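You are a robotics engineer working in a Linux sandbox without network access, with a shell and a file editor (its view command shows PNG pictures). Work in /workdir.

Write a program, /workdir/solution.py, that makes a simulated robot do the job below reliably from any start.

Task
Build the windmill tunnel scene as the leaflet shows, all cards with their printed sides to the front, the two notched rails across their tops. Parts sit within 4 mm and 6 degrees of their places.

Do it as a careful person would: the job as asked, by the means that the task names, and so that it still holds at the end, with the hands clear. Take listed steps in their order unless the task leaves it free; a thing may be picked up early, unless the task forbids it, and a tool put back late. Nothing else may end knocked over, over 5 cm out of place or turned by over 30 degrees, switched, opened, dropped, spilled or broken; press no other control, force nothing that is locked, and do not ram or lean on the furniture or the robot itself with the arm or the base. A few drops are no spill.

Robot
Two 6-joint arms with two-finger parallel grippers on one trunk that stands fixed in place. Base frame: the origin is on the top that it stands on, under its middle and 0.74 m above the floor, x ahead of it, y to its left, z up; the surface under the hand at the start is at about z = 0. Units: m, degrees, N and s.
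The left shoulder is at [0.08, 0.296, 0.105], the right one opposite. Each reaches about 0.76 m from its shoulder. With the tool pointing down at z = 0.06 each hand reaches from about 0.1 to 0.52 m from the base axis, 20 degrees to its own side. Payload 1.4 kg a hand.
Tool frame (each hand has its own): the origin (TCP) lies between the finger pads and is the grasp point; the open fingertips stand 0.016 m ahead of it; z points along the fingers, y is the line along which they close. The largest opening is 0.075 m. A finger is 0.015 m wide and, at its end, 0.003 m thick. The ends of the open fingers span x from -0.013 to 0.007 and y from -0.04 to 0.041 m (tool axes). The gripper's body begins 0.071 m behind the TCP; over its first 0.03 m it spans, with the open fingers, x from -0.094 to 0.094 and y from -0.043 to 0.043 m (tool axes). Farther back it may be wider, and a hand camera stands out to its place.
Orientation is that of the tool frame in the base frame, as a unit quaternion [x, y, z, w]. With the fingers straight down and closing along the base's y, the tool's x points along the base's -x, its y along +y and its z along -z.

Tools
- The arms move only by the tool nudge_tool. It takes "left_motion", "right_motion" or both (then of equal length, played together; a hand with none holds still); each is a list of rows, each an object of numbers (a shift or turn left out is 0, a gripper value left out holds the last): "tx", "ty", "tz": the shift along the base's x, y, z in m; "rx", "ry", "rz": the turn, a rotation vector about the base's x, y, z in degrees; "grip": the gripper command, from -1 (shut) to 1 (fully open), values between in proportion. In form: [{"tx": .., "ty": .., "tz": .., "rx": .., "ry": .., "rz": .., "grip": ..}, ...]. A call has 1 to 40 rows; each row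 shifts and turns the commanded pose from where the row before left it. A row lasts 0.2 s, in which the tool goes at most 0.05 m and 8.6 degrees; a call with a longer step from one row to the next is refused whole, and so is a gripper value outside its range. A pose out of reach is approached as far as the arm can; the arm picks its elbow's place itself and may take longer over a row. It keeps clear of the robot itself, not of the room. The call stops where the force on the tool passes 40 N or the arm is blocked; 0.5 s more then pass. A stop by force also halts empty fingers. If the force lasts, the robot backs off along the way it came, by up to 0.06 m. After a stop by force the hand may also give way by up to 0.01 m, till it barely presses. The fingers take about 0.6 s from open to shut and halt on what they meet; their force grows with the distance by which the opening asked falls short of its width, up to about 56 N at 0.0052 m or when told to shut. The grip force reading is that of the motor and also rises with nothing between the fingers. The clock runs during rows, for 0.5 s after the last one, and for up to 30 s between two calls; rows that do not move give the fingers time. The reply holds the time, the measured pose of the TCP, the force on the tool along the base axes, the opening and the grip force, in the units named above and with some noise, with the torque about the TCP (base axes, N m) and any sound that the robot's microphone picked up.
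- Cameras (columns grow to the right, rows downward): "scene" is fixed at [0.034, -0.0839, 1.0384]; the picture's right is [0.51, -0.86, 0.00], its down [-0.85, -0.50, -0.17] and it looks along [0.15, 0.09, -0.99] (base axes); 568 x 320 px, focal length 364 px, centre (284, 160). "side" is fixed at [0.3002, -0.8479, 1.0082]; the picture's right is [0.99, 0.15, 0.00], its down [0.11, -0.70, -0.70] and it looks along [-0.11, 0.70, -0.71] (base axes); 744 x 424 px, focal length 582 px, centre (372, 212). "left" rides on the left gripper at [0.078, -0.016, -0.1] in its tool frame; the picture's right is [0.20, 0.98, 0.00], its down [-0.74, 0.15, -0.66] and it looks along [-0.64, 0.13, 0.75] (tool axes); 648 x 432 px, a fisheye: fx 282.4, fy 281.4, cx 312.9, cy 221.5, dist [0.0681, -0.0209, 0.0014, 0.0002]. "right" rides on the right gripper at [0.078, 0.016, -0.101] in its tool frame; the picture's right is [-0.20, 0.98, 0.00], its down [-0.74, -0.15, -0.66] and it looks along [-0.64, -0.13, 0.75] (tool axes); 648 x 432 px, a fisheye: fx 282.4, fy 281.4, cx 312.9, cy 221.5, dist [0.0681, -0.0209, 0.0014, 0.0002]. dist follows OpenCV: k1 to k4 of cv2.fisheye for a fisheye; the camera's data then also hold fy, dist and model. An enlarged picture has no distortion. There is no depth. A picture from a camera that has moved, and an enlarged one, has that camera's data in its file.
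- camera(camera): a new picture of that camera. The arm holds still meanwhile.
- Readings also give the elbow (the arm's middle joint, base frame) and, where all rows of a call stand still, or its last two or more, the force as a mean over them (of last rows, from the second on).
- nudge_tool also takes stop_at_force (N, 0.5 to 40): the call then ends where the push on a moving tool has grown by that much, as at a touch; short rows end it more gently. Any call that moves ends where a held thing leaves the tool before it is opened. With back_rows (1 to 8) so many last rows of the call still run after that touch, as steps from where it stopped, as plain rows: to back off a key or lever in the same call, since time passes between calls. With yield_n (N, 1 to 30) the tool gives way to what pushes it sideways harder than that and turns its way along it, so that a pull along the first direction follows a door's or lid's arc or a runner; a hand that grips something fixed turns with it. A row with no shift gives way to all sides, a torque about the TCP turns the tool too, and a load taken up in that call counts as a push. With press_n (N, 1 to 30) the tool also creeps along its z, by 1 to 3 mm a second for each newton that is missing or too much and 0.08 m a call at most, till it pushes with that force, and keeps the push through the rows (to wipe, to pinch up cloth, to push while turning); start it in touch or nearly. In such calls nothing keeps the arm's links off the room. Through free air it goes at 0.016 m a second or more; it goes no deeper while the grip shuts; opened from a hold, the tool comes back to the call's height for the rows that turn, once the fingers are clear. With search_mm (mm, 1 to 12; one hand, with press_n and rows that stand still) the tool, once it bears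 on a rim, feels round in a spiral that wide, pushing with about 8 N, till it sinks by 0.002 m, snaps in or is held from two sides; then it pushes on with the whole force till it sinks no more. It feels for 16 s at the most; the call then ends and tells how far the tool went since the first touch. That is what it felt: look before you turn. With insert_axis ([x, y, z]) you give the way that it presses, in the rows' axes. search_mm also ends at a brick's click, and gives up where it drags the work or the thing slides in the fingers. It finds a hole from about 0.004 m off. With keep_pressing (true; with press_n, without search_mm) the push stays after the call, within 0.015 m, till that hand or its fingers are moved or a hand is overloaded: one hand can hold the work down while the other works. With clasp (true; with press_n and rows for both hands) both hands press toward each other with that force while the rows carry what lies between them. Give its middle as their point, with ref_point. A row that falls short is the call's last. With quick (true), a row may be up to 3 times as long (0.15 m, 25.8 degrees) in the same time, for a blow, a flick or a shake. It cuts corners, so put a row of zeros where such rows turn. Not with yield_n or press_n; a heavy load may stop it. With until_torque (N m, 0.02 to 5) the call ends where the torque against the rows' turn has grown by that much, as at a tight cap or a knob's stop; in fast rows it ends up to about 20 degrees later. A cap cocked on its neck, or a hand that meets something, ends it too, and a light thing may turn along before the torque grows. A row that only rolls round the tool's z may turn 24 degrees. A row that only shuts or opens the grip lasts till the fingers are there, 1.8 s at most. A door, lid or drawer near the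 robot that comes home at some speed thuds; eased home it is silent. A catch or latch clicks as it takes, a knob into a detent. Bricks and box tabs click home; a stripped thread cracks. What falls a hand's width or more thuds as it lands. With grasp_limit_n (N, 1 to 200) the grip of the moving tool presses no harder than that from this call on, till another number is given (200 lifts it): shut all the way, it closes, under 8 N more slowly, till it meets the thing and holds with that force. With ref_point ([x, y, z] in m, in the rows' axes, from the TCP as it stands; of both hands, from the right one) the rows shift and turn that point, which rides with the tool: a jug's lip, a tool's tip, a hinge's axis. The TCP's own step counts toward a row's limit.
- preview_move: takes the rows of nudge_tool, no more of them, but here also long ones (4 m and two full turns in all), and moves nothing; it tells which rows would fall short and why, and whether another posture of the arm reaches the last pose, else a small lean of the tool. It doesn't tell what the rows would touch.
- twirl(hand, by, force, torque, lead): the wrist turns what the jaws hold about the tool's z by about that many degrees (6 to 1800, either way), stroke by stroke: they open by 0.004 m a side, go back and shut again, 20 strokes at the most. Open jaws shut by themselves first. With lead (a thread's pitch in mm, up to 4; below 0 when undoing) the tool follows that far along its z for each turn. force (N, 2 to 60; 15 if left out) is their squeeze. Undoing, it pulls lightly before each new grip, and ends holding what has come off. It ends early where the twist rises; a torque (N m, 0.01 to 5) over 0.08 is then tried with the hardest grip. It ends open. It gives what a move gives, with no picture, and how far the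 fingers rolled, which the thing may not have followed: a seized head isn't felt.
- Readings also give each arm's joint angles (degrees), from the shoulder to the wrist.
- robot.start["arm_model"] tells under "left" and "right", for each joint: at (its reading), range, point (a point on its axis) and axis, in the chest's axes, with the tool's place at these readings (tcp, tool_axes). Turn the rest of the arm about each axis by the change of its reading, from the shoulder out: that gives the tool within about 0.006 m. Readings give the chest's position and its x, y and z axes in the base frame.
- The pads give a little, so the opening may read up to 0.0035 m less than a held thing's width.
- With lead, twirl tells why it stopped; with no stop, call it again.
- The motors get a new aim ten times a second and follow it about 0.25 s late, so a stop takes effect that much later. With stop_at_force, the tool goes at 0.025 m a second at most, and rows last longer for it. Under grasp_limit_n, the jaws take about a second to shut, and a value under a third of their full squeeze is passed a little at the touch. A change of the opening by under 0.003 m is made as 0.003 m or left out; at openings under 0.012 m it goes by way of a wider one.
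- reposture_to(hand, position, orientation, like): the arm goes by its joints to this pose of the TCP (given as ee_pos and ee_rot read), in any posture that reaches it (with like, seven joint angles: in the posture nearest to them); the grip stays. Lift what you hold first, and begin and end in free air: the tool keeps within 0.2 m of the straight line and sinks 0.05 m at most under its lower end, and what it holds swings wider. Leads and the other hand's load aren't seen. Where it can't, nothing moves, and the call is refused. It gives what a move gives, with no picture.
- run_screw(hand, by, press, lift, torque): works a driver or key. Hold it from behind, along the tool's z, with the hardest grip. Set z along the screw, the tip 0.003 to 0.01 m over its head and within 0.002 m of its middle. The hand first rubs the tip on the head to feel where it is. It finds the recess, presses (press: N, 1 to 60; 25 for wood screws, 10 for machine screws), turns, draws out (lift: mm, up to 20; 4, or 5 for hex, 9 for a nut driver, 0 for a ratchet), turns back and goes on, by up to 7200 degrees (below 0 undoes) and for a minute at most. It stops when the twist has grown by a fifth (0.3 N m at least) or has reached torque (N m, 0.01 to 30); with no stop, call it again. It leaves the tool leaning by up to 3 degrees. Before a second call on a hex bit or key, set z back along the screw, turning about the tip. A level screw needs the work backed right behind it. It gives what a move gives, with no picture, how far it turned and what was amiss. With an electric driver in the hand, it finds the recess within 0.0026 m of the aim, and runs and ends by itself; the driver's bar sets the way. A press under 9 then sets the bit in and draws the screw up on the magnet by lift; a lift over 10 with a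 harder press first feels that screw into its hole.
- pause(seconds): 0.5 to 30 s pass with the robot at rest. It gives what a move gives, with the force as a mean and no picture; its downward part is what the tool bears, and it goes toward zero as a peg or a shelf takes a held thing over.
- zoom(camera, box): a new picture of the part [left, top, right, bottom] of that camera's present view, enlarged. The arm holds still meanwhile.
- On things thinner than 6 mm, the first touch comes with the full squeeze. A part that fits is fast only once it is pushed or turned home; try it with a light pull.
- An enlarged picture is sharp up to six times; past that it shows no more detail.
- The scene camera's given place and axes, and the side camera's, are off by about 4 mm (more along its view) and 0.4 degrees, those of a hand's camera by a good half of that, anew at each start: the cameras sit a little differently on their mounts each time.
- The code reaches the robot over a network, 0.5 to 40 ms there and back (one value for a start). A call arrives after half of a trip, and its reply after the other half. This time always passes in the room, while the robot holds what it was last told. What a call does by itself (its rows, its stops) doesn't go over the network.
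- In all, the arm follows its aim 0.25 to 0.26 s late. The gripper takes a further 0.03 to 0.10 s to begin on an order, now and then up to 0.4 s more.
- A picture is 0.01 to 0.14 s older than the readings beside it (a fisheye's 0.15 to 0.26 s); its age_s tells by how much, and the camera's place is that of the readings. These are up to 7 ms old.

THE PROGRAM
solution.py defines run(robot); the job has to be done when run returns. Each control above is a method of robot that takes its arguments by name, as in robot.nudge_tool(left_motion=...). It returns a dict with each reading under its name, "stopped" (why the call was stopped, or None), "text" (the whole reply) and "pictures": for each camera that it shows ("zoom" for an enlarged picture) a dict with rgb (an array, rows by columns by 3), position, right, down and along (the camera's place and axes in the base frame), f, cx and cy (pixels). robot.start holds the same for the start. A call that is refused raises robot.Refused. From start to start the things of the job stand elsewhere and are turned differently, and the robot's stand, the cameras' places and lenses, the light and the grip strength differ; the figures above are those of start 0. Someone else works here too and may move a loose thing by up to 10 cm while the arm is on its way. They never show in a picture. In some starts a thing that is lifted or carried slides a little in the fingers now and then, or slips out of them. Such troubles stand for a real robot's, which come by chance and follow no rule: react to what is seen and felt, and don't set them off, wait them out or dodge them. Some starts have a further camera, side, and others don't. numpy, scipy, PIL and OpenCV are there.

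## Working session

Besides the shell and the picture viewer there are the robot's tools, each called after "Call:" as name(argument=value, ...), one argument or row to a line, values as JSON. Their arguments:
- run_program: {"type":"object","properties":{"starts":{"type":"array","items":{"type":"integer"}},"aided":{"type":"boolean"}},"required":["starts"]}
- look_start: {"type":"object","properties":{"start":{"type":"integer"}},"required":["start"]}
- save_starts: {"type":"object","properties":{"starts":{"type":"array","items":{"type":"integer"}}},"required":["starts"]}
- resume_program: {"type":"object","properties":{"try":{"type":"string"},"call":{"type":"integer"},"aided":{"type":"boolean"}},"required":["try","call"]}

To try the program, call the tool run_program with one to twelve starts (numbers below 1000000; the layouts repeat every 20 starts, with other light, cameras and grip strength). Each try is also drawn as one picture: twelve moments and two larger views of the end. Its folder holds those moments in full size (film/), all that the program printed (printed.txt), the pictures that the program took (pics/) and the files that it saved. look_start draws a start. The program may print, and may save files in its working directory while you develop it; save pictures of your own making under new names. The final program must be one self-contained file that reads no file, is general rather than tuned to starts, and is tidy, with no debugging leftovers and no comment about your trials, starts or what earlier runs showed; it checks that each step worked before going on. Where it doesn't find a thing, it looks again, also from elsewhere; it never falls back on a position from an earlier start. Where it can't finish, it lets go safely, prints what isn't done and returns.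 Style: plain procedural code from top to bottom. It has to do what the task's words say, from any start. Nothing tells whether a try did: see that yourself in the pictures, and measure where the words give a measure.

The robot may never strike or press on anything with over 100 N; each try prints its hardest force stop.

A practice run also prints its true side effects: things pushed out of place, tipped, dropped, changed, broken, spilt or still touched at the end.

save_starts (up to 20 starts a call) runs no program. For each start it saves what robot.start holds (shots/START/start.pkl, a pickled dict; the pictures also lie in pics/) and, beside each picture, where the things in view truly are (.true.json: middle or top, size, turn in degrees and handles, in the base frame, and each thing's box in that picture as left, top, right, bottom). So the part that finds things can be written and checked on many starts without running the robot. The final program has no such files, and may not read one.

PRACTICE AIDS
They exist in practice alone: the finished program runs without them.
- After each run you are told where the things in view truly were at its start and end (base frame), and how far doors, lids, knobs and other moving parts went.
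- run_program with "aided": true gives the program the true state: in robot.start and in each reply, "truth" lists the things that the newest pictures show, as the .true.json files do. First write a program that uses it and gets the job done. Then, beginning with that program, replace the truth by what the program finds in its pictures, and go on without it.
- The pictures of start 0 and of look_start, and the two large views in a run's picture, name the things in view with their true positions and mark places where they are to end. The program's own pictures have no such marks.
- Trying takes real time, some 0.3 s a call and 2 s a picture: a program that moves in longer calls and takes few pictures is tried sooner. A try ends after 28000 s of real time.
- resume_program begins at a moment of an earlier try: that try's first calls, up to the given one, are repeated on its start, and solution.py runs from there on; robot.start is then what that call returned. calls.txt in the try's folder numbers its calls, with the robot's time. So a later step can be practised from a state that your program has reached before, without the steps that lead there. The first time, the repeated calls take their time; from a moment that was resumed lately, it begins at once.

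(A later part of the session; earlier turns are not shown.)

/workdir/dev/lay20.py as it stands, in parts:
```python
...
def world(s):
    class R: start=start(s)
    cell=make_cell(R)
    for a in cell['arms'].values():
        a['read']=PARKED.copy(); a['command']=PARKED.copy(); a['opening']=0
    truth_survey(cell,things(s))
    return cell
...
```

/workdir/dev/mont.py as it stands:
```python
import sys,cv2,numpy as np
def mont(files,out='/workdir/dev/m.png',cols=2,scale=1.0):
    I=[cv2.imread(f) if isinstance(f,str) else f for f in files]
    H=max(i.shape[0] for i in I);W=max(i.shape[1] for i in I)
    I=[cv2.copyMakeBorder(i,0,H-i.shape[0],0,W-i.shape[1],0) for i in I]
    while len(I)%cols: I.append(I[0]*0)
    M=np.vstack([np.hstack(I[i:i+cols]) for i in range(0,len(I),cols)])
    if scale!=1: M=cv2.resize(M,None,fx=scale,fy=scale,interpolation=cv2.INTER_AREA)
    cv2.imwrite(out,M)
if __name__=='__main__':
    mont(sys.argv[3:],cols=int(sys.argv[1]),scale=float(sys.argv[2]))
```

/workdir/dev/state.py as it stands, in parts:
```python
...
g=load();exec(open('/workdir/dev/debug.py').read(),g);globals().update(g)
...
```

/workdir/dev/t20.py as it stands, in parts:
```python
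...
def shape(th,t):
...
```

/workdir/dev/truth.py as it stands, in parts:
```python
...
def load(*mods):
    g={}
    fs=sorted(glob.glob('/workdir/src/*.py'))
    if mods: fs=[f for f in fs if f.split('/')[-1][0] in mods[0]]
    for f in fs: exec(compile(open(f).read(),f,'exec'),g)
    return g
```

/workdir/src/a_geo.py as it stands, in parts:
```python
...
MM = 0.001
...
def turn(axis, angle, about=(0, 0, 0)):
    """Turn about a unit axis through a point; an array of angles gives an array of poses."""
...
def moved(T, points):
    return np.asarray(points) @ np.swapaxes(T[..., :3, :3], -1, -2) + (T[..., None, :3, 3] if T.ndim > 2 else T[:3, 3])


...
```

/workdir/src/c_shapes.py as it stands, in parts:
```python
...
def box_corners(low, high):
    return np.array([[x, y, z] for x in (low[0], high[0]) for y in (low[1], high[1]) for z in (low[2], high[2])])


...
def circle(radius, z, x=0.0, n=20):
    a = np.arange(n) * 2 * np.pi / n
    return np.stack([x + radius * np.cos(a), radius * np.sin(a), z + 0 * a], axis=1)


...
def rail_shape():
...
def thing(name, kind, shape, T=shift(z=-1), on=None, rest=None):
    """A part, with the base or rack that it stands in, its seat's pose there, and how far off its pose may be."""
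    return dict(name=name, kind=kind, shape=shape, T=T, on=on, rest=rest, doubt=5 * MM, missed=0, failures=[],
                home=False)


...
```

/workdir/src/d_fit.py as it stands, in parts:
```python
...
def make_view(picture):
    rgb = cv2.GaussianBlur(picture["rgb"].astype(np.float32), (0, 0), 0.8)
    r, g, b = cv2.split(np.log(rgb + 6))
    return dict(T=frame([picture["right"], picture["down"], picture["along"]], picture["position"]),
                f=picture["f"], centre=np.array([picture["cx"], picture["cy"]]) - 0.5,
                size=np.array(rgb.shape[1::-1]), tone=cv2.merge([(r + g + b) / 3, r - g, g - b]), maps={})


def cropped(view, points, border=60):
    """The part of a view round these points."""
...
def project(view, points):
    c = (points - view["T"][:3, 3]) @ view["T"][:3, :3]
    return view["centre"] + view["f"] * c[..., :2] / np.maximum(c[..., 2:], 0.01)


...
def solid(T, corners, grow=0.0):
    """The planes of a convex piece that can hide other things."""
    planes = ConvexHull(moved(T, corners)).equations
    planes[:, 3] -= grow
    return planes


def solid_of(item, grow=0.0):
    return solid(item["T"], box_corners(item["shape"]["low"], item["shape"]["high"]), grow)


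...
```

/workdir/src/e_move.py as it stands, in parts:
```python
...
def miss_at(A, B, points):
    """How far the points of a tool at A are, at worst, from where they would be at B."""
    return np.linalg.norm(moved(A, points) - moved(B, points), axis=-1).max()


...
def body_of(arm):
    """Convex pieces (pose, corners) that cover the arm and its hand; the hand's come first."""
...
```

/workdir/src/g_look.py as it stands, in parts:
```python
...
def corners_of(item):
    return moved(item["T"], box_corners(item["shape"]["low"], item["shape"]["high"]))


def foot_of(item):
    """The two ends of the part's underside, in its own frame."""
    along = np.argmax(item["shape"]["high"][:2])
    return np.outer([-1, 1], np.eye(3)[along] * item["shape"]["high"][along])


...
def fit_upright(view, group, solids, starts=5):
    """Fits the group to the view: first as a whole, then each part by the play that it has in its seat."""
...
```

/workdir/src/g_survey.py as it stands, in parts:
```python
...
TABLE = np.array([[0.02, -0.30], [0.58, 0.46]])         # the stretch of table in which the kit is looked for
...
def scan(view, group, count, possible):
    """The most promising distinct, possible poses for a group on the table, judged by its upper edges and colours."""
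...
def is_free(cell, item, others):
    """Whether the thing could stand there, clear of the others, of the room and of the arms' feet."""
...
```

```bash
cd /workdir; cp -r src dev/src_028; cat dev/t44.py; echo ------; cat dev/t43.py; echo -----; cat dev/truth.py dev/logs.py dev/debug.py; grep -n "def scene_picture" -B32 -A32 src/e_move.py; cat dev/lay.txt | head -30
```

```text
"""card presses: error of the estimate at the last look (truth - estimate) and the drift, in base axes"""
from state import *
import sys,re,pickle
rows=[]
for d in sorted(glob.glob('/workdir/runs/'+sys.argv[1])):
    N=open(d+'/notes.txt').read().split('\n');Tr=[l for l in open(d+'/trace.txt') if ' press ' in l];k=0;cur=None;att=0
    for l in N:
        if '==' in l: cur=l.split()[2],l.split()[3],l.split()[7];att=0
        if '  look ' in l: look=np.array(eval(l.split('look')[1]))
        if '  left ' in l:
            n=int(l[1:l.index(']')]);left=float(l.split()[-1]);t=Tr[k];k+=1;att+=1
            if cur[0] not in ORDER or cur[2]!='base': continue
            e=pickle.load(open(d+'/log%03d.pkl'%n,'rb'));cell=cell_of(e);arm=cell['arms'][cur[1]];it=cell['things'][cur[0]]
            tb=true_in_base(e,it)
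            if tb is None: continue
            off=np.array([(0, 0), (0, 0), (0, 1.6), (0, -1.6), (1.2, 0), (-1.2, 0), (0, 3), (0, -3)][att-1])
            R=(inv(cell['things']['base']['T'])@tool_of(arm))[:3,:3]
            P=np.array([eval(p) for p in t.split('|')[1].split()])@R.T
            i=np.argmin(abs(P[:,2]-17)) if left<3 else np.argmax(P[:,2]<max(left+2+1.2,17))
            roll=(look[1,2]-look[0,2])/130
            est=look.mean(axis=0)[:2]+off-(0,58*roll)
            rows.append(dict(run=d[-11:],n=n,card=cur[0],side=cur[1],left=left,att=att,err=tb[:2]-(SLOT_X[cur[0]]/MM,0)-est,foot=look.mean(axis=0)[:2]+off,drift=P[i,:2]+off,tilt=R[1,2],roll=roll))
for side in ('left','right'):
  for ok in (True,False):
    Q=[r for r in rows if r['side']==side and (r['left']<3)==ok]
    f=lambda k:'%s %s+-%s'%(k,np.mean([r[k] for r in Q],axis=0).round(2),np.std([r[k] for r in Q],axis=0).round(2))
    np.set_printoptions(precision=2)
    print(side,ok,len(Q),f('err'),f('drift'),f('tilt'))
    print('    y total',np.sort([r['err'][1]+r['drift'][1] for r in Q]).round(1)[::max(1,len(Q)//24)])
pickle.dump(rows,open('/tmp/rows.pkl','wb'))
------
"""card presses: true offset (from truth, 1 mm steps) at the last look, the tool's drift at slot height, outcome"""
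from state import *
import sys,re
rows=[]
for d in sorted(glob.glob('/workdir/runs/'+sys.argv[1])):
    N=open(d+'/notes.txt').read().split('\n');Tr=[l for l in open(d+'/trace.txt') if ' press ' in l];k=0;cur=None
    for l in N:
        if '==' in l: cur=l.split()[2],l.split()[3]
        if '  look ' in l: look=eval(l.split('look')[1])
        if '  left ' in l:
            n=int(l[1:l.index(']')]);left=float(l.split()[-1]);t=Tr[k];k+=1
            if cur[0] not in ORDER: continue
            P=np.array([eval(p) for p in t.split('|')[1].split()]);h=np.hypot(P[:,0],P[:,2])
            i=np.argmin(abs(h-18.5)) if left<3 else np.argmax(h<left+2+1.2)
            rows.append((d[-7:],n,*cur,left,np.array(look),P[:i+1,1],P[i]))
for side in ('left','right'):
    R=[r for r in rows if r[3]==side];print(side,len(R),'fails',sum(r[4]>3 for r in R))
    for ok in (True,False):
        Q=[r for r in R if (r[4]<3)==ok]
        if Q: print('  ok' if ok else '  fail','|look x| %.2f'%np.mean([abs(r[5][:,0]).max() for r in Q]),'|drift y| %.2f'%np.mean([abs(r[7][1]-r[6][0]) for r in Q]),'|y| %.2f'%np.mean([abs(r[7][1]) for r in Q]))
if sys.argv[2:]:
  for r in rows:
    if r[4]>3: print(*r[:5],r[5][:,0],r[5][:,1].mean().round(1),r[5][:,2].mean().round(1),'tool y',r[6])
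-----
import json,glob,pickle,numpy as np,sys
def things(s):
    T={}
    for f in glob.glob(f'/workdir/shots/{s%20}/pics/*.true.json'):
        for t in json.load(open(f))['things']:
            T[(t['name'],tuple(t['centre']))]=t
    return list(T.values())
def start(s): return pickle.load(open(f'/workdir/shots/{s}/start.pkl','rb'))
def load(*mods):
    g={}
    fs=sorted(glob.glob('/workdir/src/*.py'))
    if mods: fs=[f for f in fs if f.split('/')[-1][0] in mods[0]]
    for f in fs: exec(compile(open(f).read(),f,'exec'),g)
    return g
import glob,pickle,cv2,numpy as np,re
def logs(run):
    d='/workdir/runs/'+run
    L=sorted(glob.glob(d+'/log*.pkl'));P=sorted((f for f in glob.glob(d+'/pics/*.png') if not f.split('/')[-1].startswith('000')),key=lambda f:int(f.split('/')[-1].split('_')[0]))
    out=[]
    for i,l in enumerate(L):
        e=pickle.load(open(l,'rb'))
        if e['tag']=='scene': e['pic']['rgb']=cv2.imread(l.replace('/log','/scene').replace('.pkl','.png'))[...,::-1].copy()
        elif 'rgb' in e['pic']: e['pic']['rgb']=cv2.imdecode(e['pic']['rgb'],1)
        else: e['pic']['rgb']=cv2.imread(P[i])[...,::-1].copy()
        out.append(e)
    return out


# DEBUG
import pickle, time
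np.set_printoptions(precision=1, suppress=True, linewidth=200)
LOGN = [0]; TRACE = []; TR = []
def log(cell, tag, reply, **more):
    LOGN[0] += 1
    arms = {s: {k: v for k, v in a.items() if k not in ("lens", "held")} | dict(held=a["held"] and a["held"]["name"]) for s, a in cell["arms"].items()}
    pic = dict(reply["pictures"]["zoom"]) if "zoom" in reply["pictures"] else dict(list(reply["pictures"].values())[0])
    if tag == "scene": cv2.imwrite("scene%03d.png" % LOGN[0], pic["rgb"][..., ::-1])
    else: pic["rgb"] = cv2.imencode(".jpg", np.ascontiguousarray(pic["rgb"]), [1, 97])[1]
    if tag == "scene": del pic["rgb"]
    pickle.dump(dict(tag=tag, pic=pic, truth=reply.get("truth"), arms=arms, room=cell["room"], things={n: {k: v for k, v in t.items() if k != "shape"} for n, t in cell["things"].items()}, **more), open("log%03d.pkl" % LOGN[0], "wb"))
def surveyed(cell):
    log(cell, "whole", cell["robot"].camera(camera="scene"))
def note(*words):
    open("notes.txt", "a").write("[%d] " % LOGN[0] + " ".join(str(w) for w in words) + "\n")
def trace(*words):
    open("trace.txt", "a").write("[%d] " % LOGN[0] + " ".join(str(w) for w in words) + " | " + " ".join("%.1f,%.1f,%.1f" % tuple(t / MM) for t in TRACE) + "\n")
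    TRACE.clear()
def debug_fit(view, res, text, quality):
    im = view.setdefault("overlay", np.ascontiguousarray(view["rgb"][..., ::-1])); P = res["pieces"]
    if len(P["owner"]):
        a = project(view, placed(res["poses"], P["owner"], P["middle"] - 0.6 * P["half"])); b = project(view, placed(res["poses"], P["owner"], P["middle"] + 0.6 * P["half"]))
        for u, v, m in zip(a, b, res["piece_match"]):
            cv2.line(im, tuple(np.int32(u * 16)), tuple(np.int32(v * 16)), (0, 255, 0) if m > 0.6 else (255, 200, 0) if m > 0.25 else (255, 0, 255), 1, cv2.LINE_AA, 4)
    view["line"] = view.get("line", 0) + 16
    t = "%d %s %.2f | " % (LOGN[0], text, quality) + " ".join("%.2f/%d" % m for m in zip(res["match"], res["seen"]))
    cv2.putText(im, t, (3, view["line"]), 0, .5, (0, 0, 0), 3); cv2.putText(im, t, (3, view["line"]), 0, .5, (255, 255, 255), 1)
    cv2.imwrite("fit%03d.jpg" % LOGN[0], im)
def truth_pose(t):
    yaw = (t["yaw"] + 90) * DEG
    return on_table(*t["centre"][:2], yaw) @ shift(z=t["foot_top_z"][0])
def truth_survey(cell, truth):
    T = {}; rails = 0
    for t in truth:
        c = t["name"].split()[0]; P = truth_pose(t)
        if t["name"] == "slotted base": T["base"] = thing("base", "base", base_shape(), P)
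        if c in ORDER and "card" in t["name"]: T[c] = thing(c, "card", card_shape(c), P @ shift(-t["tilt"] * MM) @ turn(Y, t["tilt"] * DEG), "rack 1" if c in ("yellow", "blue", "cream") else "rack 2")
        if "title card" in t["name"]: T["title"] = thing("title", "title", title_shape(), P, "rack 2")
        if c == "battery": T["light"] = thing("light", "light", light_shape(), P)
        if c == "notched":
            rails += 1; T["rail %d" % rails] = thing("rail %d" % rails, "rail", rail_shape(), P)
    T["rack 1"] = thing("rack 1", "rack", rack_shape(3), level(T["blue"]["T"]))
    T["rack 2"] = thing("rack 2", "rack", rack_shape(4), level(T["red"]["T"]) @ shift(18 * MM))
    for t in T.values():
        if t["on"]:
            x = (inv(T[t["on"]]["T"]) @ t["T"])[0, 3]; xs = T[t["on"]]["shape"]["title slots"]
            t["rest"] = shift(xs[abs(xs - x).argmin()], 0, RACK_FLOOR)
    cell["things"] = T
    far = max(corners_of(t)[:, 0].max() for t in T.values())
    far = max([far] + [t["centre"][0] + 0.165 for t in truth if "spacing" in t["name"]])
    cell["room"] = dict(cell["room"], leaflet=(shift(far + 0.005) @ turn(Y, 30 * DEG), np.array([0, -1, 0]), np.array([0.2, 1, 0.35])))
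def log_play(arm, reply, rows, pace, cut):
    s = arm["side"]; q = np.radians(reply[s + "_joint angles"])[JOINTS]; place = forward(arm, q)[:3, 3]; J = jacobian(arm, q, place)[:3]
    q = q + J.T @ np.linalg.solve(J @ J.T + 0.2 ** 2 * np.eye(3), reply[s + "_ee_pos"] - place)
    open("play.txt", "a").write(" ".join("%.3f" % v for v in [LOGN[0], s == "left", rows, pace, bool(cut), bool(arm["held"]), *arm["command"] / DEG, *q / DEG, *reply[s + "_contact_force"]]) + "\n")
_make_view, _cropped = make_view, cropped
def make_view(picture): return dict(_make_view(picture), rgb=picture["rgb"])
def cropped(view, points, border=60):
    v = _cropped(view, points, border); low = np.int32(np.round(view["centre"] - v["centre"]))
    return dict(v, rgb=view["rgb"][low[1]:low[1] + v["size"][1], low[0]:low[0] + v["size"][0]])
343-                room=dict(mast=(np.eye(4), np.array([-0.2, -0.05, 0]), np.array([0.05, 0.05, 0.8]))))
344-    for side, arm in cell["arms"].items():
345-        picture = start["pictures"][side]
346-        eye = frame([picture["right"], picture["down"], picture["along"]], picture["position"])
347-        mount = inv(forward(arm, arm["command"])) @ eye
348-        arm.update(mount=mount, eye=mount, lens=picture, error=np.zeros(6), shift=np.eye(4), held=None,
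349-                   trend=np.zeros(6), sights=[], first=np.array(start[side + "_ee_pos"]))
350-        arm["first reading"] = arm["command"]
351-    take_readings(cell, start)
352-    return cell
353-
354-
355-# ---------------------------------------------------------------- taking pictures
356-
357-def hand_picture(cell, arm, points):
358-    """An enlarged hand camera picture round these points, placed where the camera is believed to be."""
359-    lens = arm["lens"]
360-    c = moved(inv(tool_of(arm) @ arm["eye"]), points)
361-    flat = np.clip(c[:, :2] / np.maximum(c[:, 2:], 0.02), -0.95, 0.95)
362-    middle, half = (flat.min(axis=0) + flat.max(axis=0)) / 2, np.maximum(np.ptp(flat, axis=0) / 2, 0.22)
363-    radius = np.linalg.norm(corners := np.array([middle - half, middle + half]), axis=1, keepdims=True) + 1e-9
364-    angle = np.arctan(radius)
365-    bent = angle * (1 + sum(k * angle ** (2 * i + 2) for i, k in enumerate(lens["dist"])))
366-    uv = corners / radius * bent * (lens["f"], lens["fy"]) + (lens["cx"], lens["cy"])
367-    uv = np.clip(uv, 0, lens["rgb"].shape[1::-1])
368-    reply = cell["robot"].zoom(camera=arm["side"], box=uv.ravel().round(1).tolist())
369-    view = make_view(reply["pictures"]["zoom"])
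370-    view["T"] = tool_of(arm) @ arm["eye"]
371-    log(cell, "hand", reply, side=arm["side"], box=uv)
372-    return view
373-
374-
375:def scene_picture(cell, points, scale=3):
376-    """The scene camera's view round these points, pieced together from enlarged pictures."""
377-    whole = cell["scene"]
378-    outline = np.clip(project(whole, np.asarray(points)), 0, whole["size"])
379-    low, size, hull = outline.min(axis=0), np.ptp(outline, axis=0), cv2.convexHull(np.float32(outline))
380-    centre, tile = (whole["centre"] + 0.5 - low) * scale, whole["size"] / scale
381-    rgb = np.full((*np.int32(size * scale)[::-1], 3), 128, np.uint8)
382-    xs, ys = [np.linspace(0, max(s - t, 0), int(np.ceil(s / (t - 2)))) for s, t in zip(size, tile)]
383-    for corner in [np.minimum(low + (x, y), whole["size"] - tile) for x in xs for y in ys]:
384-        if cv2.intersectConvexConvex(hull, np.float32(corner + tile * [[0, 0], [1, 0], [1, 1], [0, 1]]))[0] > 0:
385-            reply = cell["robot"].zoom(camera="scene", box=np.r_[corner, corner + tile].tolist())
386-            part = reply["pictures"]["zoom"]
387-            k = scale * whole["f"] / part["f"]
388-            M = np.c_[k * np.eye(2), centre - 0.5 - k * (np.array([part["cx"], part["cy"]]) - 0.5)]
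389-            cv2.warpAffine(part["rgb"], M, rgb.shape[1::-1], rgb, cv2.INTER_CUBIC, cv2.BORDER_TRANSPARENT)
390-    picture = dict(part, rgb=rgb, f=scale * whole["f"], cx=centre[0], cy=centre[1])
391-    log(cell, "scene", dict(reply, pictures=dict(zoom=picture)), T=whole["T"])
392-    return dict(make_view(picture), T=whole["T"])
393-
== start 0 ['scene', 'right', 'left', 'side'] L [0.3873, 0.2213, 0.1279] R [0.3965, -0.2956, 0.1271] scene [ 0.034  -0.0839  1.0384] 363.5 (320, 568, 3) chest [-0.0, -0.0, 0.1051]
    battery tea light [0.077, 0.074, 0.018] [0.038, 0.038, 0.035] -74.0 0 
    blue sky card [0.358, 0.298, 0.063] [0.13, 0.003, 0.116] -67.0 2 
    card rack [0.36, 0.298, 0.01] [0.148, 0.1, 0.019] -67.0 0 
    cream arch card [0.392, 0.311, 0.063] [0.13, 0.003, 0.116] -67.0 2 
    green tree card [0.35, -0.116, 0.063] [0.13, 0.003, 0.116] -56.0 2 
    notched top rail [0.161, 0.311, 0.012] [0.012, 0.136, 0.024] 22.0 0 
    notched top rail [0.222, 0.279, 0.012] [0.012, 0.136, 0.024] 1.0 0 
    pink tulip card [0.32, -0.136, 0.063] [0.13, 0.003, 0.116] -56.0 2 
    red windmill card [0.291, -0.157, 0.063] [0.13, 0.003, 0.116] -56.0 2 
    slotted base [0.353, 0.106, 0.012] [0.152, 0.218, 0.024] -89.0 0 
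    spacing stick [0.31, -0.345, 0.007] [0.16, 0.021, 0.013] 0.0 0 
    spacing stick [0.31, -0.29, 0.007] [0.16, 0.021, 0.013] 0.0 0 
    white title card [0.26, -0.178, 0.023] [0.07, 0.002, 0.036] -56.0 0 
    yellow fence card [0.325, 0.284, 0.063] [0.13, 0.003, 0.116] -67.0 2 
== start 1 ['scene', 'right', 'left', 'side'] L [0.194, 0.5233, 0.1212] R [0.3977, -0.2964, 0.1247] scene [-0.0722 -0.0636  1.0655] 439.6 (320, 568, 3) chest [0.0001, -0.0001, 0.1049]
    battery tea light [0.086, 0.083, 0.018] [0.038, 0.038, 0.035] -95.0 0 
    blue sky card [0.381, 0.356, 0.063] [0.13, 0.003, 0.116] -107.0 2 
    cream arch card [0.416, 0.345, 0.063] [0.13, 0.003, 0.116] -107.0 2 
    green tree card [0.43, -0.095, 0.063] [0.13, 0.003, 0.116] -101.0 2 
    notched top rail [0.165, 0.32, 0.012] [0.012, 0.136, 0.024] -16.0 0 
    notched top rail [0.262, 0.303, 0.012] [0.012, 0.136, 0.024] 172.0 0 
    pink tulip card [0.395, -0.088, 0.063] [0.13, 0.003, 0.116] -101.0 2 
    red windmill card [0.359, -0.081, 0.063] [0.13, 0.003, 0.116] -101.0 2 
    slotted base [0.325, 0.128, 0.012] [0.152, 0.218, 0.024] -94.0 0 
    spacing stick [0.31, -0.295, 0.007] [0.16, 0.021, 0.013] 0.0 0 
    spacing stick [0.31, -0.24, 0.007] [0.16, 0.021, 0.013] 0.0 0 
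    white title card [0.322, -0.074, 0.023] [0.07, 0.002, 0.036] -101.0 0 
    yellow fence card [0.347, 0.366, 0.063] [0.13, 0.003, 0.116] -107.0 2 
== start 2 ['scene', 'right', 'left', 'side'] L [0.3955, 0.2958, 0.1231] R [0.3992, -0.2966, 0.1272] scene [ 0.2933 -0.0125  1.015 ] 361.0 (320, 568, 3) chest [-0.0001, -0.0001, 0.1053]
```

```bash
cd /workdir && nproc && free -m | head -2 && cat dev/lay20.py && cat > dev/railset.py <<'E'
"""scene mosaics (the survey after calibration) of earlier runs, with the layout's true things"""
from state import *
import json,os
from lay20 import *
g['note']=lambda *w:None
def tile_groups(d):
    fs=sorted(glob.glob(d+'/pics/*_zoom.json'),key=lambda f:int(f.split('/')[-1].split('_')[0]))
    s0=np.array(json.load(open(d+'/pics/000_scene.json'))['position']);G=[];prev=-9
    for f in fs:
        j=json.load(open(f));n=int(f.split('/')[-1].split('_')[0])
        if np.linalg.norm(np.array(j['position'])-s0)<1e-3:
            if n!=prev+1: G.append([])
            G[-1].append(f);prev=n
    return [x for x in G if len(x)>2]
def mosaic(d,files):
    w=json.load(open(d+'/pics/000_scene.json'));w['rgb']=cv2.imread(d+'/pics/000_scene.png')[...,::-1]
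    whole=make_view(w);scale=3
    outline=np.clip(project(whole,box_corners((*TABLE[0],0),(*TABLE[1],0.1))),0,whole['size'])
    low,size=outline.min(axis=0),np.ptp(outline,axis=0);centre=(whole['centre']+0.5-low)*scale
    rgb=np.full((*np.int32(size*scale)[::-1],3),128,np.uint8)
    for f in files:
        part=json.load(open(f));part['rgb']=cv2.imread(f[:-4]+'png')[...,::-1].copy()
        k=scale*whole['f']/part['f'];M=np.c_[k*np.eye(2),centre-0.5-k*(np.array([part['cx'],part['cy']])-0.5)]
        cv2.warpAffine(part['rgb'],M,rgb.shape[1::-1],rgb,cv2.INTER_CUBIC,cv2.BORDER_TRANSPARENT)
    return make_view(dict(part,rgb=rgb,f=scale*whole['f'],cx=centre[0],cy=centre[1]))
if __name__=='__main__':
    for d in sorted(glob.glob('/workdir/runs/0[12]*')):
        if os.path.exists(d+'/pics/000_scene.json'): print(d[-12:],[len(x) for x in tile_groups(d)],end='; ')
E
cd dev && python3 railset.py; cat ../runs/028_start127/pics/000_scene.json; ls ../runs/028_start127 ../runs/028_start127/pics | head -20
```

```text
2
               total        used        free      shared  buff/cache   available
Mem:            3984         387        3395          13         468        3597
from state import *
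import time
def world(s):
    class R: start=start(s)
    cell=make_cell(R)
    for a in cell['arms'].values():
        a['read']=PARKED.copy(); a['command']=PARKED.copy(); a['opening']=0
    truth_survey(cell,things(s))
    return cell
def seat_it(cell,name,seat):
    cell['things'][name].update(T=cell['things'][seat[0]]['T']@seat[1],on=seat[0])
/018_start20 [12, 12, 12]; /018_start29 [6, 6]; /018_start31 [6, 6]; /018_start32 [6, 6, 6]; /018_start33 [4, 4, 4]; /018_start34 [6, 6]; /018_start35 [6, 6, 6]; /018_start36 [6, 6]; /018_start38 [8, 8]; /018_start39 [6, 6, 6, 6, 6, 6, 6, 6, 6, 6, 6]; /019_start33 []; /020_start40 [6, 6, 6, 6, 6, 6, 6, 6]; /020_start44 [6, 6, 6, 6]; /020_start47 [6, 6, 6]; /020_start53 [6, 6, 6]; /021_start40 [6, 6, 6]; /021_start41 [4, 4, 4]; /021_start42 [6, 6, 6, 6]; /021_start43 [6, 6, 6]; /021_start45 [9, 9, 9]; /021_start53 [6, 6, 6]; /022_start43 [6, 6, 6]; /022_start46 [12, 12, 12]; /022_start48 [6, 6]; /022_start49 [9, 9]; /022_start53 [6, 6]; /022_start57 [6, 6]; /023_start50 [6, 6]; /023_start51 [6, 6, 6, 6, 6, 6, 6, 6]; /023_start52 [12, 12]; /023_start54 [6, 6, 6, 6]; /023_start55 [9, 9]; /023_start56 [6, 6]; /023_start58 [6, 6]; /023_start59 [6, 6]; /023_start60 [12, 12, 12, 12, 12, 12, 12, 12]; /023_start61 [8, 8, 8, 8, 8, 8, 8, 8]; /023_start62 [6, 6]; /023_start64 [9, 9, 9, 9, 9, 9, 9, 9]; /024_start51 [6, 6]; /024_start52 [10, 12]; /024_start60 [8, 4, 12]; /024_start61 [8, 8, 8]; /024_start64 [9, 9]; /024_start65 [9, 9]; /024_start66 [9, 9]; /024_start67 [6, 6]; /024_start68 [6, 6]; /024_start69 [6, 6]; /024_start70 [9, 9, 9, 9]; /024_start71 [5, 6]; /025_start72 [4, 6]; /025_start73 [7, 9]; /025_start74 [5, 7, 12]; /025_start75 [6, 6, 6]; /025_start76 [6, 6]; /025_start77 [3, 4]; /025_start78 [5, 6]; /025_start79 [6, 6]; /025_start80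 [10, 12, 12]; /025_start81 [6, 6, 6]; /025_start82 [6, 6]; /025_start83 [6, 6]; 026_start100 [3, 3, 6]; /026_start75 [6, 6]; /026_start80 [10, 12]; /026_start84 [6, 6]; /026_start85 [6, 6, 6]; /026_start86 [12, 12]; /026_start87 [6, 6]; /026_start88 [3, 3, 6]; /026_start89 [12, 12]; /026_start90 [9, 9]; /026_start91 [4, 6]; /026_start95 [7, 9]; 027_start103 [4, 6]; 027_start104 [9, 9]; 027_start105 [6, 6]; 027_start106 [12, 12]; 027_start108 [6, 6, 6]; 027_start109 [12, 12]; 027_start110 [5, 4, 9]; 027_start111 [11, 12]; 027_start113 [6, 6]; 027_start115 [5, 4, 9]; 027_start117 [5, 6]; 028_start112 [7, 9]; 028_start114 [6, 6]; 028_start116 [4]; 028_start118 [6, 6]; 028_start119 [6, 6, 6]; 028_start120 [10, 12]; 028_start121 [6, 6]; 028_start122 [6, 6]; 028_start127 [5, 6, 6, 6, 6, 6, 6]; {"position": [-0.0489, -0.0376, 0.98], "right": [0.1634, -0.9866, 0.0], "down": [-0.941, -0.1559, -0.3005], "along": [0.2964, 0.0491, -0.9538], "f": 368.4, "cx": 284.0, "cy": 160.0, "age_s": 0.077}../runs/028_start127:
calls.txt
film
film.png
pics
printed.txt
solution.py

../runs/028_start127/pics:
000_left.json
000_left.png
000_right.json
000_right.png
000_scene.json
000_scene.png
000_side.json
000_side.png
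004_zoom.json
004_zoom.png
005_zoom.json
```

```bash
cd /workdir/dev && sed -i 's/if n!=prev+1: G.append/if n>prev+2: G.append/' railset.py && cat > t50.py <<'E'
from railset import *
import pickle
part=int(sys.argv[1]);out=[]
D=[d for d in sorted(glob.glob('/workdir/runs/0[12]*')) if os.path.exists(d+'/pics/000_scene.json') and len(tile_groups(d))>1]
for d in D[part::2]:
    s=int(d.split('start')[1]);cell=world(s%20);view=mosaic(d,tile_groups(d)[1]);T=cell['things']
    rails=[T['rail 1']['T'],T['rail 2']['T']]
    del cell['room']['leaflet']
    others=[t for t in T.values() if t['kind']!='rail']
    arms=[solid(P,c) for a in cell['arms'].values() for P,c in body_of(a)]
    solids=arms+[solid_of(t,1*MM) for t in others]
    holder=thing('rail 1','rail',rail_shape());possible=lambda P:is_free(cell,dict(holder,T=P),others)
    poses=scan(view,[holder],24,possible);rows=[]
    for k,P in enumerate(poses):
        there=[dict(holder,T=P,doubt=2.5*MM)]
        f=fit_upright(cropped(view,corners_of(there[0])),there,solids,1)
        Q=f['poses'][0];miss=min(min(miss_at(Q@turn(Z,a),R,foot_of(holder)) for a in (0,np.pi)) for R in rails)
        which=np.argmin([np.linalg.norm(Q[:2,3]-R[:2,3]) for R in rails])
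        rows.append(dict(k=k,T=Q,q=f['quality'],seen=f['seen'].sum(),miss=miss,which=which,free=possible(Q),pieces=f['pieces'],pm=f['piece_match']))
    out.append(dict(d=d,rows=rows,rails=rails))
    print(d[-12:],[(r['k'],int(r['which']),'%.2f'%r['q']) for r in rows if r['miss']<0.014],flush=True)
pickle.dump(out,open('/tmp/railscene%d.pkl'%part,'wb'))
E
export OMP_NUM_THREADS=1 OPENBLAS_NUM_THREADS=1; time (python3 t50.py 0 > /tmp/a0.txt 2>&1 & python3 t50.py 1 > /tmp/a1.txt 2>&1; wait); cat /tmp/a0.txt /tmp/a1.txt | sort
```

```text
/018_start20 [(0, 0, '0.83'), (1, 1, '0.78'), (7, 0, '0.68'), (10, 0, '0.69')]
/018_start29 []
/018_start31 []
/018_start32 [(0, 0, '0.85'), (1, 1, '0.77'), (3, 1, '0.62'), (16, 0, '0.83')]
/018_start33 [(0, 0, '0.83'), (1, 1, '0.79'), (4, 1, '0.63'), (13, 0, '0.80')]
/018_start34 []
/018_start35 [(0, 0, '0.88'), (1, 1, '0.81'), (11, 0, '0.54'), (15, 0, '0.34'), (22, 1, '0.81')]
/018_start36 []
/018_start38 []
/018_start39 [(0, 0, '0.78'), (1, 1, '0.78'), (2, 0, '0.78')]
/020_start40 [(0, 0, '0.80'), (1, 1, '0.81')]
/020_start44 [(0, 0, '0.88'), (1, 1, '0.76'), (2, 0, '0.83'), (3, 0, '0.77'), (8, 0, '0.78')]
/020_start47 [(0, 0, '0.68'), (1, 1, '0.87'), (4, 1, '0.42'), (17, 0, '0.36'), (23, 0, '0.38')]
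/020_start53 [(0, 0, '0.91'), (1, 1, '0.77'), (12, 0, '0.35')]
/021_start40 [(0, 0, '0.80'), (1, 1, '0.83')]
/021_start41 [(0, 1, '0.83'), (2, 0, '0.00'), (7, 0, '0.00')]
/021_start42 [(0, 1, '0.85'), (1, 0, '0.81')]
/021_start43 [(0, 0, '0.77'), (2, 1, '0.78')]
/021_start45 [(0, 0, '0.85'), (1, 1, '0.82'), (8, 1, '0.82'), (15, 0, '0.42'), (20, 0, '0.84')]
/021_start53 [(0, 0, '0.91'), (1, 1, '0.76'), (15, 0, '0.35')]
/022_start43 [(0, 0, '0.75'), (3, 1, '0.77')]
/022_start46 [(0, 0, '0.88'), (1, 1, '0.86'), (7, 0, '0.66')]
/022_start48 [(0, 0, '0.79'), (1, 1, '0.79'), (17, 0, '0.51')]
/022_start49 [(0, 0, '0.87'), (1, 1, '0.83'), (9, 0, '0.88'), (20, 1, '0.83')]
/022_start53 [(0, 0, '0.91'), (1, 1, '0.78'), (16, 0, '0.85')]
/022_start57 [(0, 0, '0.80'), (1, 1, '0.84'), (2, 1, '0.83'), (10, 0, '0.66'), (23, 1, '0.35')]
/023_start50 [(0, 0, '0.83'), (1, 1, '0.80')]
/023_start51 [(0, 0, '0.75'), (1, 1, '0.65'), (5, 0, '0.41'), (11, 0, '0.73'), (16, 0, '0.61')]
/023_start52 [(0, 0, '0.69'), (1, 1, '0.81'), (12, 0, '0.31'), (21, 0, '0.69')]
/023_start54 [(0, 1, '0.84'), (1, 0, '0.79'), (14, 1, '0.57')]
/023_start55 [(0, 0, '0.84'), (1, 1, '0.79'), (12, 0, '0.82'), (16, 0, '0.83'), (17, 0, '0.36')]
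/023_start56 [(0, 0, '0.87'), (1, 1, '0.84')]
/023_start58 [(0, 0, '0.82'), (1, 1, '0.84'), (15, 0, '0.81')]
/023_start59 [(0, 0, '0.82'), (1, 1, '0.84')]
/023_start60 [(0, 1, '0.75'), (1, 0, '0.88')]
/023_start61 [(0, 0, '0.74'), (1, 1, '0.76'), (5, 0, '0.63'), (18, 1, '0.40')]
/023_start62 [(0, 1, '0.89'), (1, 0, '0.86'), (2, 1, '0.80'), (19, 0, '0.71')]
/023_start64 [(0, 0, '0.89'), (1, 1, '0.83')]
/024_start51 [(0, 0, '0.75'), (1, 1, '0.78'), (5, 0, '0.39'), (11, 0, '0.74'), (16, 1, '0.66'), (17, 0, '0.58')]
/024_start52 [(0, 0, '0.72'), (1, 1, '0.80'), (21, 0, '0.72')]
/024_start60 [(0, 1, '0.87'), (1, 0, '0.82'), (22, 1, '0.85')]
/024_start61 [(0, 0, '0.74'), (1, 1, '0.81'), (15, 0, '0.67')]
/024_start64 [(0, 0, '0.89'), (1, 1, '0.82'), (23, 0, '0.89')]
/024_start65 [(0, 1, '0.79'), (1, 0, '0.77'), (2, 0, '0.62'), (4, 1, '0.78')]
/024_start66 [(0, 0, '0.83'), (1, 1, '0.82'), (2, 0, '0.62'), (4, 0, '0.83'), (6, 0, '0.67'), (8, 0, '0.83'), (9, 1, '0.63'), (11, 1, '0.62')]
/024_start67 [(0, 0, '0.78'), (1, 1, '0.86'), (3, 0, '0.38'), (9, 0, '0.40'), (11, 1, '0.37'), (22, 1, '0.41')]
/024_start68 [(0, 0, '0.93'), (1, 1, '0.93'), (2, 1, '0.85'), (4, 1, '0.78'), (5, 1, '0.91'), (7, 0, '0.40')]
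/024_start69 [(0, 0, '0.81'), (1, 1, '0.82'), (3, 1, '0.78')]
/024_start70 [(0, 0, '0.78'), (1, 1, '0.80')]
/024_start71 [(0, 0, '0.75'), (2, 1, '0.72')]
/025_start72 [(0, 0, '0.77'), (1, 1, '0.85')]
/025_start73 [(0, 0, '0.90'), (1, 1, '0.82'), (2, 0, '0.90'), (3, 1, '0.46'), (10, 1, '0.40'), (17, 0, '0.89')]
/025_start74 [(2, 1, '0.82'), (4, 0, '0.81'), (7, 1, '0.82')]
/025_start75 [(0, 0, '0.85'), (1, 1, '0.82'), (22, 1, '0.81')]
/025_start76 [(0, 0, '0.78'), (1, 1, '0.75'), (23, 1, '0.35')]
/025_start77 [(0, 0, '0.77'), (1, 1, '0.88'), (6, 0, '0.75'), (8, 1, '0.86')]
/025_start78 [(0, 0, '0.84'), (1, 1, '0.84')]
/025_start79 [(0, 0, '0.81'), (1, 1, '0.78'), (5, 0, '0.81')]
/025_start80 [(0, 1, '0.83'), (1, 0, '0.80'), (4, 0, '0.80'), (8, 1, '0.64'), (13, 1, '0.83'), (14, 0, '0.45')]
/025_start81 [(0, 1, '0.80')]
/025_start82 [(0, 1, '0.82'), (1, 0, '0.83')]
/025_start83 [(0, 0, '0.84'), (1, 1, '0.84'), (5, 0, '0.76'), (19, 0, '0.48')]
/026_start75 [(0, 0, '0.85'), (1, 1, '0.82'), (22, 0, '0.63')]
/026_start80 [(0, 1, '0.82'), (1, 0, '0.82'), (5, 1, '0.64'), (7, 0, '0.82'), (16, 1, '0.82')]
/026_start84 [(0, 1, '0.77'), (1, 0, '0.61')]
/026_start85 [(0, 1, '0.78'), (1, 0, '0.86'), (9, 0, '0.62')]
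/026_start86 [(0, 0, '0.86'), (1, 1, '0.82'), (5, 0, '0.85'), (11, 1, '0.81')]
/026_start87 [(0, 1, '0.83'), (1, 0, '0.75'), (18, 1, '0.83'), (19, 0, '0.62')]
/026_start88 [(0, 0, '0.78'), (1, 1, '0.76'), (6, 1, '0.39'), (13, 0, '0.77'), (16, 0, '0.33')]
/026_start89 [(0, 0, '0.77'), (1, 1, '0.80'), (4, 1, '0.61'), (5, 0, '0.80'), (6, 0, '0.63'), (10, 1, '0.58'), (22, 0, '0.32')]
/026_start90 []
/026_start91 [(0, 0, '0.73'), (1, 1, '0.76'), (4, 0, '0.53'), (23, 1, '0.62')]
/026_start95 [(0, 0, '0.81'), (1, 1, '0.77'), (2, 0, '0.82'), (13, 0, '0.58'), (17, 0, '0.83')]
026_start100 [(0, 1, '0.82'), (1, 0, '0.85'), (7, 0, '0.68'), (11, 1, '0.36')]
027_start103 []
027_start104 [(0, 0, '0.87'), (1, 1, '0.84'), (8, 0, '0.87'), (16, 0, '0.37')]
027_start105 [(0, 0, '0.87'), (1, 1, '0.79'), (2, 0, '0.86')]
027_start106 [(0, 0, '0.76'), (1, 1, '0.76')]
027_start108 [(0, 0, '0.74'), (1, 1, '0.81'), (5, 1, '0.45'), (15, 0, '0.49')]
027_start109 [(0, 0, '0.84'), (1, 1, '0.83')]
027_start110 [(0, 0, '0.82'), (1, 1, '0.82'), (14, 1, '0.39')]
027_start111 [(0, 0, '0.66'), (1, 1, '0.74'), (8, 0, '0.65')]
027_start113 [(0, 0, '0.90'), (1, 1, '0.81'), (2, 0, '0.88'), (12, 0, '0.34')]
027_start115 [(0, 0, '0.86'), (1, 1, '0.83'), (4, 1, '0.83'), (9, 1, '0.84')]
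027_start117 [(0, 0, '0.82'), (1, 1, '0.82'), (2, 1, '0.63'), (8, 0, '0.39'), (17, 1, '0.37')]
028_start112 [(0, 0, '0.77'), (4, 1, '0.78'), (8, 0, '0.77')]
028_start114 [(0, 0, '0.85'), (1, 1, '0.80')]
028_start116 [(0, 0, '0.89'), (1, 1, '0.85'), (3, 1, '0.82'), (4, 0, '0.47'), (16, 0, '0.90')]
028_start118 [(0, 0, '0.86'), (1, 1, '0.85'), (14, 0, '0.42')]
028_start119 [(0, 0, '0.78'), (1, 1, '0.82')]
028_start120 [(0, 0, '0.79'), (1, 1, '0.84'), (11, 0, '0.43')]
028_start121 [(1, 1, '0.85')]
028_start122 [(0, 1, '0.85'), (1, 0, '0.82'), (8, 0, '0.81')]
028_start127 [(0, 1, '0.83')]
real	1m57.259s
user	3m30.216s
sys	0m2.815s
```

```bash
cd /workdir/dev && cat > t51.py <<'E'
from railset import *
import pickle
O=sum((pickle.load(open('/tmp/railscene%d.pkl'%p,'rb')) for p in (0,1)),[])
ims=[]
for key in sys.argv[1:]:
    o=[o for o in O if o['d'].endswith(key)][0];d=o['d'];view=mosaic(d,tile_groups(d)[1])
    im=np.ascontiguousarray(view['rgb'][...,::-1]);ends=np.array([[-.068,0,.024],[.068,0,.024]])
    print(key,[(r['k'],'%.2f'%r['q'],int(r['seen']),int(r['miss']*1000)) for r in o['rows'][:12]])
    for R in o['rails']: cv2.circle(im,tuple(np.int32(project(view,R[:3,3]+.024*Z))),5,(255,0,0),-1)
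    for r in o['rows'][:12]:
        a,b=np.int32(project(view,moved(r['T'],ends)));cv2.line(im,tuple(a),tuple(b),(0,0,255),1);cv2.putText(im,str(r['k']),tuple((a+b)//2),0,.6,(0,100,0),2)
    ims.append(im)
mont(ims,cols=2,scale=0.75)
E
python3 t51.py 028_start127 028_start121 027_start103 025_start81; python3 t51.py 026_start90 018_start29 018_start31 021_start41 > /tmp/x.txt; cat /tmp/x.txt; python3 t51.py 028_start127 028_start121 027_start103 025_start81 >/dev/null
```

```text
028_start127 [(0, '0.83', 73, 5), (1, '0.62', 18, 269), (2, '0.72', 67, 22), (3, '0.62', 17, 278), (4, '0.59', 20, 260), (5, '0.67', 21, 265), (6, '0.39', 43, 183), (7, '0.39', 58, 196), (8, '0.39', 50, 192), (9, '0.37', 67, 193), (10, '0.42', 60, 192), (11, '0.40', 57, 185)]
028_start121 [(0, '0.81', 45, 14), (1, '0.85', 57, 13), (2, '0.70', 58, 17), (3, '0.00', 4, 204), (4, '0.00', 4, 192), (5, '0.44', 42, 25), (6, '0.69', 52, 28), (7, '0.40', 33, 34), (8, '0.38', 44, 16), (9, '0.58', 61, 459), (10, '0.42', 59, 15), (11, '0.61', 48, 439)]
027_start103 [(0, '0.80', 73, 15), (1, '0.62', 36, 14), (2, '0.49', 39, 29), (3, '0.43', 45, 262), (4, '0.66', 41, 269), (5, '0.53', 48, 266), (6, '0.56', 41, 260), (7, '0.67', 31, 268), (8, '0.76', 31, 15), (9, '0.40', 55, 262), (10, '0.43', 51, 262), (11, '0.54', 51, 266)]
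025_start81 [(0, '0.80', 45, 8), (1, '0.67', 35, 36), (2, '0.57', 30, 214), (3, '0.69', 15, 177), (4, '0.65', 39, 14), (5, '0.70', 31, 47), (6, '0.65', 32, 213), (7, '0.00', 0, 188), (8, '0.71', 26, 316), (9, '0.52', 28, 215), (10, '0.50', 61, 162), (11, '0.57', 40, 437)]
026_start90 [(0, '0.86', 73, 15), (1, '0.83', 73, 14), (2, '0.58', 69, 82), (3, '0.82', 73, 14), (4, '0.54', 67, 371), (5, '0.54', 73, 361), (6, '0.49', 73, 83), (7, '0.69', 47, 162), (8, '0.68', 47, 147), (9, '0.48', 67, 351), (10, '0.50', 70, 31), (11, '0.37', 73, 89)]
018_start29 [(0, '0.39', 34, 204), (1, '0.37', 34, 204), (2, '0.38', 64, 188), (3, '0.41', 64, 187), (4, '0.28', 18, 244), (5, '0.34', 24, 229), (6, '0.45', 64, 180), (7, '0.41', 64, 184), (8, '0.49', 56, 288), (9, '0.49', 44, 298), (10, '0.46', 60, 178), (11, '0.48', 58, 276)]
018_start31 [(0, '0.67', 44, 368), (1, '0.72', 41, 356), (2, '0.61', 46, 348), (3, '0.58', 48, 346), (4, '0.65', 45, 354), (5, '0.50', 51, 333), (6, '0.47', 41, 350), (7, '0.50', 47, 340), (8, '0.52', 42, 353), (9, '0.50', 47, 382), (10, '0.25', 29, 200), (11, '0.48', 52, 329)]
021_start41 [(0, '0.83', 61, 2), (1, '0.68', 48, 29), (2, '0.00', 4, 10), (3, '0.30', 11, 19), (4, '0.59', 61, 20), (5, '0.48', 35, 203), (6, '0.47', 39, 207), (7, '0.00', 4, 5), (8, '0.53', 45, 214), (9, '0.12', 16, 37), (10, '0.51', 48, 217), (11, '0.57', 39, 282)]
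```

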